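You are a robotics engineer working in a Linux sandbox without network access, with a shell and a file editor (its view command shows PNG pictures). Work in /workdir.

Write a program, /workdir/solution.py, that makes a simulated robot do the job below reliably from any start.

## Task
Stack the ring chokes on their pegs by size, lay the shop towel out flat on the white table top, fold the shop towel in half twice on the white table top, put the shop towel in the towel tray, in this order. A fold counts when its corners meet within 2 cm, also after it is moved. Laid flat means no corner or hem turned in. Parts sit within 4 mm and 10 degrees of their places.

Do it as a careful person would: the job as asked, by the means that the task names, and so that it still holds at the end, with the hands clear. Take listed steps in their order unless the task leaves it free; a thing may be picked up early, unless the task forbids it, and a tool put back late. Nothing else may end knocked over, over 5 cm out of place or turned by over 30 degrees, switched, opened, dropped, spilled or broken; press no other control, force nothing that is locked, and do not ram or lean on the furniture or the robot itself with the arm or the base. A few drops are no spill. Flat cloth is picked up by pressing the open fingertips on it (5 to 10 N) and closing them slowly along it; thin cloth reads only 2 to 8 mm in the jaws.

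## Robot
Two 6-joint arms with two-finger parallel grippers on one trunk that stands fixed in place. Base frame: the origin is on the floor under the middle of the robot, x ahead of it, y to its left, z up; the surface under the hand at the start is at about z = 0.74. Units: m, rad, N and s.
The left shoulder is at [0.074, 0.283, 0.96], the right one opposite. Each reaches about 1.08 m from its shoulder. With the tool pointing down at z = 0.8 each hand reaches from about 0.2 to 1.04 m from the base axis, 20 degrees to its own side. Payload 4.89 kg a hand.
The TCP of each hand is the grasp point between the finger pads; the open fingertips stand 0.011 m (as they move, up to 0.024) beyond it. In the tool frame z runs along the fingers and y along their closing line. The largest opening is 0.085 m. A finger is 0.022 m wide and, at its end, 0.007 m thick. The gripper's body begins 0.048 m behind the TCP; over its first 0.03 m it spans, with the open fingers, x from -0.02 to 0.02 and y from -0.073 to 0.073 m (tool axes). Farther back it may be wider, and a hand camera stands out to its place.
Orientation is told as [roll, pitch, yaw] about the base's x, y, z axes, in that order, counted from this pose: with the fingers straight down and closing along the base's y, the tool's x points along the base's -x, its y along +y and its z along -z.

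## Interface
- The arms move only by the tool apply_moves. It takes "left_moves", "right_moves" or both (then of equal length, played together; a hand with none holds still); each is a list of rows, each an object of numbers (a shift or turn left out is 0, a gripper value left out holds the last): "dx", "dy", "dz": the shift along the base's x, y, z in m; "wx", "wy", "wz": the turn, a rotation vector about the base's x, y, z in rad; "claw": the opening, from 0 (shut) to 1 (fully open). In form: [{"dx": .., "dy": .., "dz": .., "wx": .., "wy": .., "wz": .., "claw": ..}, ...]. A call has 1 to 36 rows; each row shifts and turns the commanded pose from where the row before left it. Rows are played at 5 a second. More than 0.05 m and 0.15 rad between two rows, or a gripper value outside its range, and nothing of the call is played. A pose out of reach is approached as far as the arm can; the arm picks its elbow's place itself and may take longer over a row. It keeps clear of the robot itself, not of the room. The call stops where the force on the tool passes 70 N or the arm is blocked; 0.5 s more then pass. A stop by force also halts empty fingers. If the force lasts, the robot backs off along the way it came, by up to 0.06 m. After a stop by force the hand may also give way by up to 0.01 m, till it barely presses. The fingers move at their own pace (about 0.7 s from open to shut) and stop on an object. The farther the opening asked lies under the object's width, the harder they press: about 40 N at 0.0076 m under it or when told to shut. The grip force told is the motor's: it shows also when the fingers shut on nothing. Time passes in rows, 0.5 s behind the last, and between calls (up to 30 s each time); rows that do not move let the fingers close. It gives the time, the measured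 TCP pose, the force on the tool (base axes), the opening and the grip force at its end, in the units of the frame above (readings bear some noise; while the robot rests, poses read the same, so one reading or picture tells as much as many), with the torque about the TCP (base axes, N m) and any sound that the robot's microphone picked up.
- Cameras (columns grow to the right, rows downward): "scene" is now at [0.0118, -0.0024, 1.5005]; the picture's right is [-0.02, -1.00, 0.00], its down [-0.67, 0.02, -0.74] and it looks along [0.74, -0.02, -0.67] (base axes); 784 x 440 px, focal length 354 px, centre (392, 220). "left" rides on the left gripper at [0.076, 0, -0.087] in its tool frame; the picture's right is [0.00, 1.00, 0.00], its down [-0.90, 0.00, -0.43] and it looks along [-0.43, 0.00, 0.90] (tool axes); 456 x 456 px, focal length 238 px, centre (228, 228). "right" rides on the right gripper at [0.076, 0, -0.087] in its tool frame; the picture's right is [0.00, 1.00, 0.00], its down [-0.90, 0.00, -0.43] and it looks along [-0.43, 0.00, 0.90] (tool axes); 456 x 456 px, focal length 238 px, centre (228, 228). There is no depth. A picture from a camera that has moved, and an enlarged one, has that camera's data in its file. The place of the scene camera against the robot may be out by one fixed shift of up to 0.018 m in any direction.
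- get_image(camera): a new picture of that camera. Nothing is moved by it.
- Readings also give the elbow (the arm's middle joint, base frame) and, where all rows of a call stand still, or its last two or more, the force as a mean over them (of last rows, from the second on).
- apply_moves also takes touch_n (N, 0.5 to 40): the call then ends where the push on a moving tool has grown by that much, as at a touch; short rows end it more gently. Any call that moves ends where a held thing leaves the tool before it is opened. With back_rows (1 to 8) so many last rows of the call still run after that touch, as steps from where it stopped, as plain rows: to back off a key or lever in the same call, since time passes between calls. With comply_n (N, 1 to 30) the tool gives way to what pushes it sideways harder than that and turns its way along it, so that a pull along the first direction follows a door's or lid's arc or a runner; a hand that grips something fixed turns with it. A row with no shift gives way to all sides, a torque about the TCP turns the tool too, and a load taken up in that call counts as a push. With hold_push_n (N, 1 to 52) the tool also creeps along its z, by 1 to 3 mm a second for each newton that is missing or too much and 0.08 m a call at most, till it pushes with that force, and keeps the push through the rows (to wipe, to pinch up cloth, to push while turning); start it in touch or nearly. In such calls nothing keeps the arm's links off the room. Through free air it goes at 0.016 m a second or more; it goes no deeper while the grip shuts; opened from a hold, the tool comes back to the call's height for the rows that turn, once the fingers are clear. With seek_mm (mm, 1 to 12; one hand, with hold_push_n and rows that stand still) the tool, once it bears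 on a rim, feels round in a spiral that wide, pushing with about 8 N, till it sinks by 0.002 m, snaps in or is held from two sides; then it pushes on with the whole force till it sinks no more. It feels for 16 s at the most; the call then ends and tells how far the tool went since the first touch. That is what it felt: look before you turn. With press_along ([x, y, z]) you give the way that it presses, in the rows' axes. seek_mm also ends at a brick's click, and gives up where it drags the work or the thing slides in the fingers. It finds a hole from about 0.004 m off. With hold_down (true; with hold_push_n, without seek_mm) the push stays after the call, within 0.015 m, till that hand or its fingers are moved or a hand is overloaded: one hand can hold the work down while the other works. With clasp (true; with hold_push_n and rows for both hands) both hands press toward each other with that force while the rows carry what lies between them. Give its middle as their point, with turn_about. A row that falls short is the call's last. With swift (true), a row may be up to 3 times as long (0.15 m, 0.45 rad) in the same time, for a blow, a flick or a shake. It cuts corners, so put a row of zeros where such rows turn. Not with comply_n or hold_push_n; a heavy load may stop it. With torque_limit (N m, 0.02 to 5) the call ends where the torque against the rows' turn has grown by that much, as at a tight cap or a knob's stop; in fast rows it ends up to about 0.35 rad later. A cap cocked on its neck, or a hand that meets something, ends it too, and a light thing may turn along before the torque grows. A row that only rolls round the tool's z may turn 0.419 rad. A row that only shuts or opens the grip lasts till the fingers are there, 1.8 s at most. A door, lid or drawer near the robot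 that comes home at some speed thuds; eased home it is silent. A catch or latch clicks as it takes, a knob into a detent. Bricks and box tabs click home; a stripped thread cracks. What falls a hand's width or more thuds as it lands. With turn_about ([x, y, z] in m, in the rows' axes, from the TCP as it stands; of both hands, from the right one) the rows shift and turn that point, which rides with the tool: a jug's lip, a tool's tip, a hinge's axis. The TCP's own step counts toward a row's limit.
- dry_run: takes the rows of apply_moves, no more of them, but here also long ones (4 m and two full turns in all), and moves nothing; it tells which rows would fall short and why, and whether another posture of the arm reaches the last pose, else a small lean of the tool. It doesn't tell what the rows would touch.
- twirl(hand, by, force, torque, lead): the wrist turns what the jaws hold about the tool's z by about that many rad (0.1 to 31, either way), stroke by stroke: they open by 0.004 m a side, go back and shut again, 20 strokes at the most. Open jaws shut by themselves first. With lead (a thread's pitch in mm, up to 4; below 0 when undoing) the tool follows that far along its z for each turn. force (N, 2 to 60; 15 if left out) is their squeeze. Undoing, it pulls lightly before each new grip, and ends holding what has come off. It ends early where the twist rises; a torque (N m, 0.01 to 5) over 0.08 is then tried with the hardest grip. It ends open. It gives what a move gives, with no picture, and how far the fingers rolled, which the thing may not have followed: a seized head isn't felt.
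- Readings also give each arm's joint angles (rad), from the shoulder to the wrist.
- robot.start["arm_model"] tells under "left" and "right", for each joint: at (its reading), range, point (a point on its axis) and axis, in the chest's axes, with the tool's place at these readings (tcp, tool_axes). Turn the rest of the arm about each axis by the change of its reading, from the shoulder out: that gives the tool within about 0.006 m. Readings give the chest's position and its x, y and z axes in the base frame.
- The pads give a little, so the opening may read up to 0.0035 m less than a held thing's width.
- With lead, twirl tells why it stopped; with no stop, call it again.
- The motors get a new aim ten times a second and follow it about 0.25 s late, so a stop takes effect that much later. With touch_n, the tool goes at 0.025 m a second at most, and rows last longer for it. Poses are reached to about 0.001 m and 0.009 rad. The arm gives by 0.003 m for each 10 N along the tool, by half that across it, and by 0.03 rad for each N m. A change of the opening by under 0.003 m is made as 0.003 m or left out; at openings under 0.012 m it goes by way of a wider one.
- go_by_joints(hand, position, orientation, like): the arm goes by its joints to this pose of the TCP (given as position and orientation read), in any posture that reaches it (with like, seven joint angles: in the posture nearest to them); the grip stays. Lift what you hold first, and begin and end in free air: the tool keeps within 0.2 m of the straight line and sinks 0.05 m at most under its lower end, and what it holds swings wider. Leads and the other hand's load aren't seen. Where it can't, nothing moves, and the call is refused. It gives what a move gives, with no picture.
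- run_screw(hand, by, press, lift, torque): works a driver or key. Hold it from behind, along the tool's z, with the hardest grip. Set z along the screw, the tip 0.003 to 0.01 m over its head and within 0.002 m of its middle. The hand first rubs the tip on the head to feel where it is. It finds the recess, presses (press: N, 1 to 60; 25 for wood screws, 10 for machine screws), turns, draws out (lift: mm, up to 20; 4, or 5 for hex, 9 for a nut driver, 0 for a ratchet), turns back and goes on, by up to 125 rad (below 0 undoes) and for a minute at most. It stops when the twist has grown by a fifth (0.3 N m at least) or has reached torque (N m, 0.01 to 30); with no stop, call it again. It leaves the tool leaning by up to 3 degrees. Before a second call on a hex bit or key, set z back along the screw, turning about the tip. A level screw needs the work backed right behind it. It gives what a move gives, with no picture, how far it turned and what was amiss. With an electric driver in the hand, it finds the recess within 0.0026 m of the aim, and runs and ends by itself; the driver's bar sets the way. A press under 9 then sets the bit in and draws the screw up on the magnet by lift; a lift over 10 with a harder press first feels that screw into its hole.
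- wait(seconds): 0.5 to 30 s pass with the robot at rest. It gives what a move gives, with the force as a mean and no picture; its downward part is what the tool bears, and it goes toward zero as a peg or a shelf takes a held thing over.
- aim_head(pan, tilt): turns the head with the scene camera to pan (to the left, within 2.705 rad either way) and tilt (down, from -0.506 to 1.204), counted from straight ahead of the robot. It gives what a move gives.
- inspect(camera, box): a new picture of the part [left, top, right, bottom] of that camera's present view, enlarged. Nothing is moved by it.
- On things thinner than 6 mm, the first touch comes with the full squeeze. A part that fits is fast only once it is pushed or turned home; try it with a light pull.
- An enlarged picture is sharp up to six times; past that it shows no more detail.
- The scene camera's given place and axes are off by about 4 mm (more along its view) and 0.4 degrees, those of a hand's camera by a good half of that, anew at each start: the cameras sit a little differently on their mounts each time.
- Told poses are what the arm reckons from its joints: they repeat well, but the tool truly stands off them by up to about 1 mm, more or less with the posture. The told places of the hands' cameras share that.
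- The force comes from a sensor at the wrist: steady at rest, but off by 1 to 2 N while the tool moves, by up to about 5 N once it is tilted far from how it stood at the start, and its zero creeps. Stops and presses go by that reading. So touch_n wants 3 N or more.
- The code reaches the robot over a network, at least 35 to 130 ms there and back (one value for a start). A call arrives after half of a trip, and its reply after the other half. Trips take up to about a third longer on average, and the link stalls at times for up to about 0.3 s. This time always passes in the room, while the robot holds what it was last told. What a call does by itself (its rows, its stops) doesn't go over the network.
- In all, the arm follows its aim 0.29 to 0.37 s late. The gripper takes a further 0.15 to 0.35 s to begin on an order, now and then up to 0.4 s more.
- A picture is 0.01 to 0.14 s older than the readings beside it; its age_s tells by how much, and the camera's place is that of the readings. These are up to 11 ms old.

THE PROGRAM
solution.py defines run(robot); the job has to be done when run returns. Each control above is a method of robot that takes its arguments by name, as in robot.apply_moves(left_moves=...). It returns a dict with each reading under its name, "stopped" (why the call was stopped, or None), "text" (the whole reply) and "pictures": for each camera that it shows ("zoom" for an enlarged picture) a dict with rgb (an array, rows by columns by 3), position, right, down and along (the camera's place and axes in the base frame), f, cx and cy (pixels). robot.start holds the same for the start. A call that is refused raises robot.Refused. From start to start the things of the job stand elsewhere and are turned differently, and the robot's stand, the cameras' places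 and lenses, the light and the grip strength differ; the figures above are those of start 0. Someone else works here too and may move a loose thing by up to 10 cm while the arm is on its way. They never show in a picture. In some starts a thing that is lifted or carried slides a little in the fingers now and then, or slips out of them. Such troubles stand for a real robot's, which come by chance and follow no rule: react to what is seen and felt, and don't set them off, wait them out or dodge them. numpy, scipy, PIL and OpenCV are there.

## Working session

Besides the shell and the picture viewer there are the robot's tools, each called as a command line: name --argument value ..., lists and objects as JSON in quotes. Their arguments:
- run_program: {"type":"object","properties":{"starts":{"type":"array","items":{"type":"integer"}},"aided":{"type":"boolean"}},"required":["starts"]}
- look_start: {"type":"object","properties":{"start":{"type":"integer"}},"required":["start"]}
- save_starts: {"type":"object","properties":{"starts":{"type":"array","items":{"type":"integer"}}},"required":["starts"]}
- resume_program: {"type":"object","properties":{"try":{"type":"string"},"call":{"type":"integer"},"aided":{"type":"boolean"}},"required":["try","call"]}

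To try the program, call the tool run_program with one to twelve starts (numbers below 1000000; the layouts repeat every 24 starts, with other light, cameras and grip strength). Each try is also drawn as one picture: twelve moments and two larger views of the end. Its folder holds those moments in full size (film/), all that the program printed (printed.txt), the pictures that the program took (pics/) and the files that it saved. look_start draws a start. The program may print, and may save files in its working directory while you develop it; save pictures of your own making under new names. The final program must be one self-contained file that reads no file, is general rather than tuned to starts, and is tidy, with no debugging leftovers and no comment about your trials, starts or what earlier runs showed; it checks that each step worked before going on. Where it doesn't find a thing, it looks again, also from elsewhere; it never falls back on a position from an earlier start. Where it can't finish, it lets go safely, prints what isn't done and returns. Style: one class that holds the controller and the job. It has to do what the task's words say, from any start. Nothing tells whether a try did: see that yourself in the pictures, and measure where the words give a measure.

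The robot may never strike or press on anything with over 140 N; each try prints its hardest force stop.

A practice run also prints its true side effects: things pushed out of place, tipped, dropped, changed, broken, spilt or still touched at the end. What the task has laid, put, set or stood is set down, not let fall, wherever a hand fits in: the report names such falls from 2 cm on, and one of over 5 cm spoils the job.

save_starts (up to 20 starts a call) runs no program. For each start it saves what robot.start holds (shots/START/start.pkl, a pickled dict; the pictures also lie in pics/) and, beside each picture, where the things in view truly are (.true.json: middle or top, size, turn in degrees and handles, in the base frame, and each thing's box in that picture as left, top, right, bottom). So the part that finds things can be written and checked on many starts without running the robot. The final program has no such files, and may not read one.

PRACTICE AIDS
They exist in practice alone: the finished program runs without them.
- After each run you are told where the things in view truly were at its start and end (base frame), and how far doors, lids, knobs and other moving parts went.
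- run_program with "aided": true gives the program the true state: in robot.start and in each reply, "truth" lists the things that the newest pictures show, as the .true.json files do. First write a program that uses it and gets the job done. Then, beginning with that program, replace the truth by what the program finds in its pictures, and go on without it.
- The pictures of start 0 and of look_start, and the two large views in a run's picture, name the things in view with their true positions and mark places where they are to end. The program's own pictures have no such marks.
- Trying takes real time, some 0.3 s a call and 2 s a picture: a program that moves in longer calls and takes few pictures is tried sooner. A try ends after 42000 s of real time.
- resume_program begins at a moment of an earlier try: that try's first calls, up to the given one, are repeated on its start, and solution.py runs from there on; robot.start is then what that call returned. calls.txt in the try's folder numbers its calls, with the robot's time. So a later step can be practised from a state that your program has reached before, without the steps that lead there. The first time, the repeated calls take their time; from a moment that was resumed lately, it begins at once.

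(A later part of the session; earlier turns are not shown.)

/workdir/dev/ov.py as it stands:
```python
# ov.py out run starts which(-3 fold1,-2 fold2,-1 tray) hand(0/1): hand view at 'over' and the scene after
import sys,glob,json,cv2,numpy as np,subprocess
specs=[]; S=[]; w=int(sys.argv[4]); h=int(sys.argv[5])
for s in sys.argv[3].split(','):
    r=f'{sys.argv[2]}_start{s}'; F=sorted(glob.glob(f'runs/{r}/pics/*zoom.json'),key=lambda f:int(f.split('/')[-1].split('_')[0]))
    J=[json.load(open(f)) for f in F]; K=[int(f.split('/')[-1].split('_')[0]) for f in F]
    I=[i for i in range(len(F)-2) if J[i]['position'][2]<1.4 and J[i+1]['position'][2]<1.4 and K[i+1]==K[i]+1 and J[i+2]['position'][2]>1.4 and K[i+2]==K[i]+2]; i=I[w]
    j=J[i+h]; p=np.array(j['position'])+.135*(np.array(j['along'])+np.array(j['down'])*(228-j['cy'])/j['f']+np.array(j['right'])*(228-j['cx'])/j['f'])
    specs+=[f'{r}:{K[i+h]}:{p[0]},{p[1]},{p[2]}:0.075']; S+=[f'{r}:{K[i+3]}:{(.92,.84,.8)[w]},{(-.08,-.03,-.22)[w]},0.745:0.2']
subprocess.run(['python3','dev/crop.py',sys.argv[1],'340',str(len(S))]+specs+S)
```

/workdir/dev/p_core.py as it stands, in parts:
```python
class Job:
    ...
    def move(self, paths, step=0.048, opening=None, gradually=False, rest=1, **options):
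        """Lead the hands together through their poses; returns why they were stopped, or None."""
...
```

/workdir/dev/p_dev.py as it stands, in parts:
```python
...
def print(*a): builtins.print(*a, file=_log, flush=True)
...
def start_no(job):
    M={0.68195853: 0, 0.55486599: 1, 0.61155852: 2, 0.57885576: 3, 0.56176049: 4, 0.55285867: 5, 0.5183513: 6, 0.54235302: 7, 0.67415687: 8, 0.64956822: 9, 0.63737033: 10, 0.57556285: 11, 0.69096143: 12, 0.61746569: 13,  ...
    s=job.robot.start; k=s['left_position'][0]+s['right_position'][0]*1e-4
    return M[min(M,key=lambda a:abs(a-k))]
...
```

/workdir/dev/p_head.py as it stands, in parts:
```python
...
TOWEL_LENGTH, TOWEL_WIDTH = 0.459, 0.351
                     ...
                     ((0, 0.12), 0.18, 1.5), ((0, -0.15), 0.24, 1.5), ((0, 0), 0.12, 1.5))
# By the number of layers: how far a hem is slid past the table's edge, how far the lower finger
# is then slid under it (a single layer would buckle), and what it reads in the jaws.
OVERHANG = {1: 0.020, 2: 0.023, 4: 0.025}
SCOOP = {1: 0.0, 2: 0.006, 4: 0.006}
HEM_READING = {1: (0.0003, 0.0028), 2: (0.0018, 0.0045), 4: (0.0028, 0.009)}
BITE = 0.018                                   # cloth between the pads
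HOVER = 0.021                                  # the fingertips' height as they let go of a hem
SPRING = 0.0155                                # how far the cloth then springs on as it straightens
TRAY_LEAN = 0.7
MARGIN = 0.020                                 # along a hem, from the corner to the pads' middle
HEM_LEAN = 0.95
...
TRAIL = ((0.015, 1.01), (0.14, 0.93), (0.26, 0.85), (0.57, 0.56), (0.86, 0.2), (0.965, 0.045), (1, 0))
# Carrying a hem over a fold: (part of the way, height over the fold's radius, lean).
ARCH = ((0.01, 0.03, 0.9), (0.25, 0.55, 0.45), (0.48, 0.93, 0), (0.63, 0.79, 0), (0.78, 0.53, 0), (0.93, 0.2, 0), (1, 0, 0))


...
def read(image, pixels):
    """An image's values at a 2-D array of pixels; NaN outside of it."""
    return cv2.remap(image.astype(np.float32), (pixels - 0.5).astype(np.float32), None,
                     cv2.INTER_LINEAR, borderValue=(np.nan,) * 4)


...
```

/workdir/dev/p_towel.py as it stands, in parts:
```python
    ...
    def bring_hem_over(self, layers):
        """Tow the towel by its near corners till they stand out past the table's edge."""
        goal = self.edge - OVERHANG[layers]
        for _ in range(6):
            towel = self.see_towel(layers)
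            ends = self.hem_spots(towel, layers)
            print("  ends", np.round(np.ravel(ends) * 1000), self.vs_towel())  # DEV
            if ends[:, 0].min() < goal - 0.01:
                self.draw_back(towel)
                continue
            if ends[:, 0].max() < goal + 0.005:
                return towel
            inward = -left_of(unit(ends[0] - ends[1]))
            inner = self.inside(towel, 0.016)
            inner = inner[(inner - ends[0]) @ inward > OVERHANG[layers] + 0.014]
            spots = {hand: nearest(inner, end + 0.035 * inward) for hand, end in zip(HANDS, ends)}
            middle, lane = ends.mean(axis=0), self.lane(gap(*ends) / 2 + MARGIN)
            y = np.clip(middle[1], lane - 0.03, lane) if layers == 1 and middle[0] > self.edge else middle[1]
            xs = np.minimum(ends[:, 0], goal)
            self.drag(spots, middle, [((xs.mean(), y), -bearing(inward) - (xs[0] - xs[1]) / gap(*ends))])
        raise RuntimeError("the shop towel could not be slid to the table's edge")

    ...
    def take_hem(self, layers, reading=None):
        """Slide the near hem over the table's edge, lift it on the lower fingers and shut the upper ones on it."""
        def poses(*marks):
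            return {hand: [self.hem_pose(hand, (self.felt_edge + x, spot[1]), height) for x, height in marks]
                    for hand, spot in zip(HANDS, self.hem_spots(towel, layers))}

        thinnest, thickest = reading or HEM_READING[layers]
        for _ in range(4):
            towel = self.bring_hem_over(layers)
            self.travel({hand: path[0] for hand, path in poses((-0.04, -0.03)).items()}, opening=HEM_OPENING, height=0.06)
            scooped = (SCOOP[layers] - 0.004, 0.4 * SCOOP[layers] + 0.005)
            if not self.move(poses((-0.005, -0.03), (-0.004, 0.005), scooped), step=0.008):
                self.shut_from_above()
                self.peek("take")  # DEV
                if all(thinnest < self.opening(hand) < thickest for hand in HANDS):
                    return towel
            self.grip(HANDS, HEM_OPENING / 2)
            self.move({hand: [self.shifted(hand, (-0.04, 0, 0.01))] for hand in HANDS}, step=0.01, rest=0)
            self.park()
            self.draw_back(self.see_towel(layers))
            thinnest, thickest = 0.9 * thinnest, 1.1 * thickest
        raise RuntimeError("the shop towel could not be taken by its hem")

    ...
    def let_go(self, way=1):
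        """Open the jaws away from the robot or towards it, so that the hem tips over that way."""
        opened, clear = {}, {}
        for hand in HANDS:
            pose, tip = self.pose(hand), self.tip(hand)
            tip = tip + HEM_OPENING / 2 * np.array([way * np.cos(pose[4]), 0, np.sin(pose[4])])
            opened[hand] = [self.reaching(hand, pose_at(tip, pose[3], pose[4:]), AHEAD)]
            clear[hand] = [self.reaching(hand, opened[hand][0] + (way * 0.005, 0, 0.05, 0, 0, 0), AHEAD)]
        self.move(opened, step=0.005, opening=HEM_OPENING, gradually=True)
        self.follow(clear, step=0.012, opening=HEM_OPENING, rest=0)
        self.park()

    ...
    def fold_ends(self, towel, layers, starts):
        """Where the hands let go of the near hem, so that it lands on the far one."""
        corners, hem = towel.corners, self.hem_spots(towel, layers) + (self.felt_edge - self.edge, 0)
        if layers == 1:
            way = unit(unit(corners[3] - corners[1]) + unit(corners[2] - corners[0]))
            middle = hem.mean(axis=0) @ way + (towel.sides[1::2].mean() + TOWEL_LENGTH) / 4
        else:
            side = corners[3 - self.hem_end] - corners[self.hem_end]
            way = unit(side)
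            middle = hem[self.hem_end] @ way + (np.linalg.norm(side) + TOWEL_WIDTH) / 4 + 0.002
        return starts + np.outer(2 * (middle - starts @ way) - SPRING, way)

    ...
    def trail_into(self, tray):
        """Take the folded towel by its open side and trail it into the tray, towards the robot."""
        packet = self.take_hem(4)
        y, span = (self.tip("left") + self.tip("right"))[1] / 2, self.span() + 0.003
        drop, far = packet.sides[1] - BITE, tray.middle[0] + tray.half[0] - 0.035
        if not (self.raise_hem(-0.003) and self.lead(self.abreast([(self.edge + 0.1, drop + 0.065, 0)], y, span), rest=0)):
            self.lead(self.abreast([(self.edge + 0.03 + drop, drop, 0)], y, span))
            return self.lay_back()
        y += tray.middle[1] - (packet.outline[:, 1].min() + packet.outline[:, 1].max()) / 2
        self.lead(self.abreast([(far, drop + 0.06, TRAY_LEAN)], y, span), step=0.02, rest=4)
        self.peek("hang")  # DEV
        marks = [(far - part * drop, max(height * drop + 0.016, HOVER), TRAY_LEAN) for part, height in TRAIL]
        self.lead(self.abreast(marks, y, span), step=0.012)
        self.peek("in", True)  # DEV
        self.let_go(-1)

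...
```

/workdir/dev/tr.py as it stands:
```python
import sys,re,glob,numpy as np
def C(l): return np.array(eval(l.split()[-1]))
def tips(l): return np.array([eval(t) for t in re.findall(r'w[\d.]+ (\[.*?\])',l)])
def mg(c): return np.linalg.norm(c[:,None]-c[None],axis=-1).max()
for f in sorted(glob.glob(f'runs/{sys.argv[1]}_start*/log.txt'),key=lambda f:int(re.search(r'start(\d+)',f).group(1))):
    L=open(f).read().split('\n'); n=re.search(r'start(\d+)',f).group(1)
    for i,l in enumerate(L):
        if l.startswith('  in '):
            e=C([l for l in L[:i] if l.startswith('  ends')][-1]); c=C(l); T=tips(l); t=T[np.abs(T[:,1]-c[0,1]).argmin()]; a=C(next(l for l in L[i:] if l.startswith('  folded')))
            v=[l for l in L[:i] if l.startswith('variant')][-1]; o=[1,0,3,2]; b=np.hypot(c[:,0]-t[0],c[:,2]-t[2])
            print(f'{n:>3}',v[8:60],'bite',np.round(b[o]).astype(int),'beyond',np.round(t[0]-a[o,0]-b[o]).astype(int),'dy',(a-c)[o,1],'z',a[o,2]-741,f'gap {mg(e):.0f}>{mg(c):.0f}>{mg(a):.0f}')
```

View /workdir/dev/v.png

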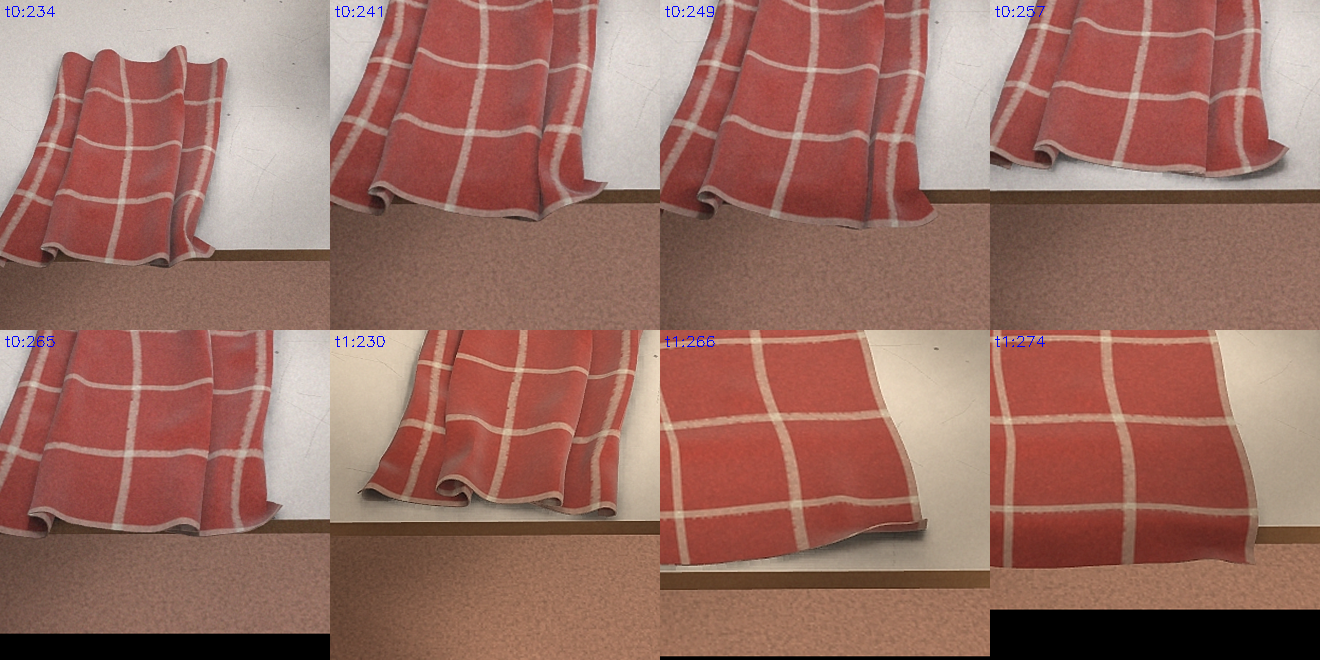

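```bash
cd /workdir; cat > dev/ed.py <<'E'
def sub(path, old, new):
    s=open(path).read(); assert s.count(old)==1, (path, old, s.count(old)); open(path,'w').write(s.replace(old,new))
R,T,H,C,M='dev/p_rings.py','dev/p_towel.py','dev/p_head.py','dev/p_core.py','dev/p_main.py'
E
cp dev/p_towel.py dev/old_towel_q5.py; PYTHONPATH=dev python3 - <<'E'
from ed import *
sub(H,'''# By the number of layers: how far a hem is slid past the table's edge, how far the lower finger
# is then slid under it (a single layer would buckle), and what it reads in the jaws.
OVERHANG = {1: 0.020, 2: 0.023, 4: 0.025}
SCOOP = {1: 0.0, 2: 0.006, 4: 0.006}
''','''# By the number of layers: how far a hem is slid past the table's edge, and what it reads in the jaws.
OVERHANG = {1: 0.020, 2: 0.023, 4: 0.026}
''')
sub(H,"SPRING = 0.0155 ","SPRING = 0.005  ")
sub(H,"TRAY_LEAN = 0.7\n","TRAY_LEAN = (0.7, 0.7)\nTRAY_PULL = 0.03\n")
sub(H,'''# Carrying a hem over a fold: (part of the way, height over the fold's radius, lean).
ARCH = ((0.01, 0.03, 0.9), (0.25, 0.55, 0.45), (0.48, 0.93, 0), (0.63, 0.79, 0), (0.78, 0.53, 0), (0.93, 0.2, 0), (1, 0, 0))
''','''# Carrying a hem over a fold: (part of the way, height over the fold's radius, lean). It comes down
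# early and ends with a pull, for slack cloth would land wherever its slack takes it.
ARCH = ((0.01, 0.03, 0.9), (0.23, 0.51, 0.45), (0.445, 0.865, 0), (0.585, 0.735, 0), (0.725, 0.49, 0),
        (0.865, 0.185, 0), (0.93, 0, 0), (0.965, 0, 0), (1, 0, 0))
''')
sub(T,'''            scooped = (SCOOP[layers] - 0.004, 0.4 * SCOOP[layers] + 0.005)
            if not self.move(poses((-0.005, -0.03), (-0.004, 0.005), scooped), step=0.008):''',
'''            if not self.move(poses((-0.005, -0.03), (-0.004, 0.005), (-0.002, 0.006)), step=0.008):''')
sub(T,'''        """Tow the towel by its near corners till they stand out past the table's edge."""
        goal = self.edge - OVERHANG[layers]
        for _ in range(6):
''','''        """Tow the towel by its near corners till they stand out past the table's edge.

        A corner that curls up or droops is hard to place, so each further attempt is given more leeway.
        """
        goal = self.edge - OVERHANG[layers]
        for leeway in (0, 0, 0.002, 0.004, 0.006, 0.008, 0.01, 0.012, 0.014):
''')
sub(T,"if ends[:, 0].min() < goal - 0.01:","if ends[:, 0].min() < goal - 0.012 - leeway:")
sub(T,"if ends[:, 0].max() < goal + 0.005:","if ends[:, 0].max() < goal + 0.006 + leeway:")
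sub(T,"xs = np.minimum(ends[:, 0], goal)","xs = np.minimum(ends[:, 0], goal + leeway / 2)")
sub(T,"self.move(opened, step=0.005,","self.move(opened, step=0.0025,")
sub(T,"TOWEL_WIDTH) / 4 + 0.002","TOWEL_WIDTH) / 4 + 0.001")
sub(T,"drop, far = packet.sides[1] - BITE, tray","drop, far = TOWEL_WIDTH / 2 - BITE - 0.005, tray")
sub(T,"(self.edge + 0.1, drop + 0.065, 0)","(self.edge + 0.1, drop + 0.075, 0)")
sub(T,"[(far, drop + 0.06, TRAY_LEAN)]","[(far, drop + 0.07, TRAY_LEAN[0])]")
sub(T,"marks = [(far - part * drop, max(height * drop + 0.016, HOVER), TRAY_LEAN) for part, height in TRAIL]",
"""marks = [(far - part * drop, max(height * drop + 0.002, HOVER), np.interp(part, (0, 1), TRAY_LEAN)) for part, height in TRAIL]
        marks.append((far - drop - TRAY_PULL, HOVER, TRAY_LEAN[1]))""")
E
cat > dev/v27.py <<'E'
def variant(job):
    global TRAY_LEAN, TRAY_PULL, ARCH
    n = start_no(job); k = (0, 1, 9, 17, 10, 12, 13, 14, 18, 19, 22, 23).index(n)
    TRAY_LEAN = ((.7, .7), (.45, .45), (.3, .85))[k % 3]; TRAY_PULL = (.02, .04)[k // 3 % 2]; f = (1, .955)[k % 2]
    ARCH = tuple((p * f, r * f, l) for p, r, l in ARCH[:-2]) + ARCH[-2:]
    print('variant', n, TRAY_LEAN, TRAY_PULL, f)
E
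bash dev/mk.sh v27.py; cd dev; python3 t10.py | grep -v "press\|slid\|shape\|ends" | cut -c1-200
```

```text
built 1444 lines; all 96 called methods exist
F
  draw back 0.055
   take l:[588, -21, 746] yaw-1.57 lean[0.95 0.  ] r:[588, -230, 746] yaw1.57 lean[ 0.95 -0.  ]
  taut 0.479 3.0 0.0
   laid l:[963, 80, 762] yaw-1.57 lean[0.18 0.  ] r:[963, -395, 761] yaw1.57 lean[-0. -0.]
   take l:[588, 79, 746] yaw-1.57 lean[ 0.95 -0.  ] r:[588, -230, 746] yaw1.57 lean[ 0.95 -0.  ]
  taut 0.479 2.0 1.0
   laid l:[963, 80, 762] yaw-1.57 lean[0.18 0.  ] r:[963, -397, 761] yaw1.57 lean[0. 0.]
  draw back 0.017
fold1
   take l:[588, 59, 746] yaw-1.57 lean[0.95 0.  ] r:[588, -249, 746] yaw1.57 lean[ 0.95 -0.  ]
  plan [ 997.   70. 1012. -242.  571.   79.  571. -270. 1027. -253. 1027.   95.    0.]
   over l:[997, 70, 765] yaw-1.57 lean[0.36 0.  ] r:[1012, -242, 764] yaw1.57 lean[ 0.21 -0.  ]
  folded [-2. -1. -2. -1.] 1.011 [1. 1. 1. 1.] 0  
True 0
fold2
  folded [-0. -3. -1. -3.] 1.006 [1. 1. 1. 1.] 0  
   take l:[588, 69, 746] yaw-1.57 lean[0.95 0.  ] r:[588, -120, 746] yaw1.57 lean[ 0.95 -0.  ]
  plan [ 898.   71.  898. -122.  569.   90.  569. -140.  925. -139.  925.   89.    0.]
   over l:[898, 71, 765] yaw-1.57 lean[-0. -0.] r:[898, -122, 765] yaw1.57 lean[ 0. -0.]
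  folded [  -0. -173.   -1. -173.] 0.519 [1. 1. 1. 1.] 0  
  folded [-0.  2. -1.  2.] 1.038 [1. 1. 1. 1.] 0  
True
tray
  folded [-0.  2. -1.  2.] 1.038 [1. 1. 1. 1.] 0  
  tray [ 795. -535.  151.  130.    0.] 
  tray [ 795. -215.  151.  130.    0.] 
   take l:[588, 164, 746] yaw-1.57 lean[0.95 0.  ] r:[588, -25, 746] yaw1.57 lean[ 0.95 -0.  ]
   hang l:[911, -119, 967] yaw-1.57 lean[0.7 0. ] r:[911, -311, 967] yaw1.57 lean[ 0.7 -0. ]
   in l:[728, -119, 766] yaw-1.57 lean[0.7 0. ] r:[728, -311, 766] yaw1.57 lean[ 0.7 -0. ]
  within [-56. -15.]
  folded [-0.  2. -1.  2.] 1.038 [1. 1. 1. 1.] 0  
  tray [ 795. -215.  151.  130.    0.] 
  tray [ 795. -535.  151.  130.    0.] 
True
366.6000000000001
```

```bash
cd /workdir && ls dev && wc -l solution.py && cat dev/v27.py
```

```text
base.py
c1.py
c2.py
c3.py
c4.py
c5.py
cat.py
col.py
crop.py
e1.py
e2.py
e3.py
e4.py
ed.py
f1.py
f2.py
hc.py
ik.py
kin.py
lp.py
m0.png
m1.png
m_all.py
m_rings.py
mk.sh
mock.py
mont.py
off.py
old_rings_r25.py
old_towel_pinch.py
old_towel_q1.py
old_towel_q2.py
old_towel_q3.py
old_towel_q4.py
old_towel_q5.py
ov.py
p_core.py
p_dev.py
p_head.py
p_main.py
p_rings.py
p_towel.py
rel.py
sc.py
seq.py
st.py
sum1.py
t1.py
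t10.py
t11.py
t12.py
t13.py
t14.py
t15.py
t16.py
t2.py
t3.py
t4.py
t5.py
t6.py
t7.py
t8.py
t9.py
takes.py
tr.py
tv.py
v.png
v2.png
v26.py
v27.py
variant.json
x1.py
x2.py
x3.py
x4.py
x5.py
x6.py
x7.py
x8.py
x_base.py
x_base2.py
x_quick.py
1443 solution.py
def variant(job):
    global TRAY_LEAN, TRAY_PULL, ARCH
    n = start_no(job); k = (0, 1, 9, 17, 10, 12, 13, 14, 18, 19, 22, 23).index(n)
    TRAY_LEAN = ((.7, .7), (.45, .45), (.3, .85))[k % 3]; TRAY_PULL = (.02, .04)[k // 3 % 2]; f = (1, .955)[k % 2]
    ARCH = tuple((p * f, r * f, l) for p, r, l in ARCH[:-2]) + ARCH[-2:]
    print('variant', n, TRAY_LEAN, TRAY_PULL, f)
```

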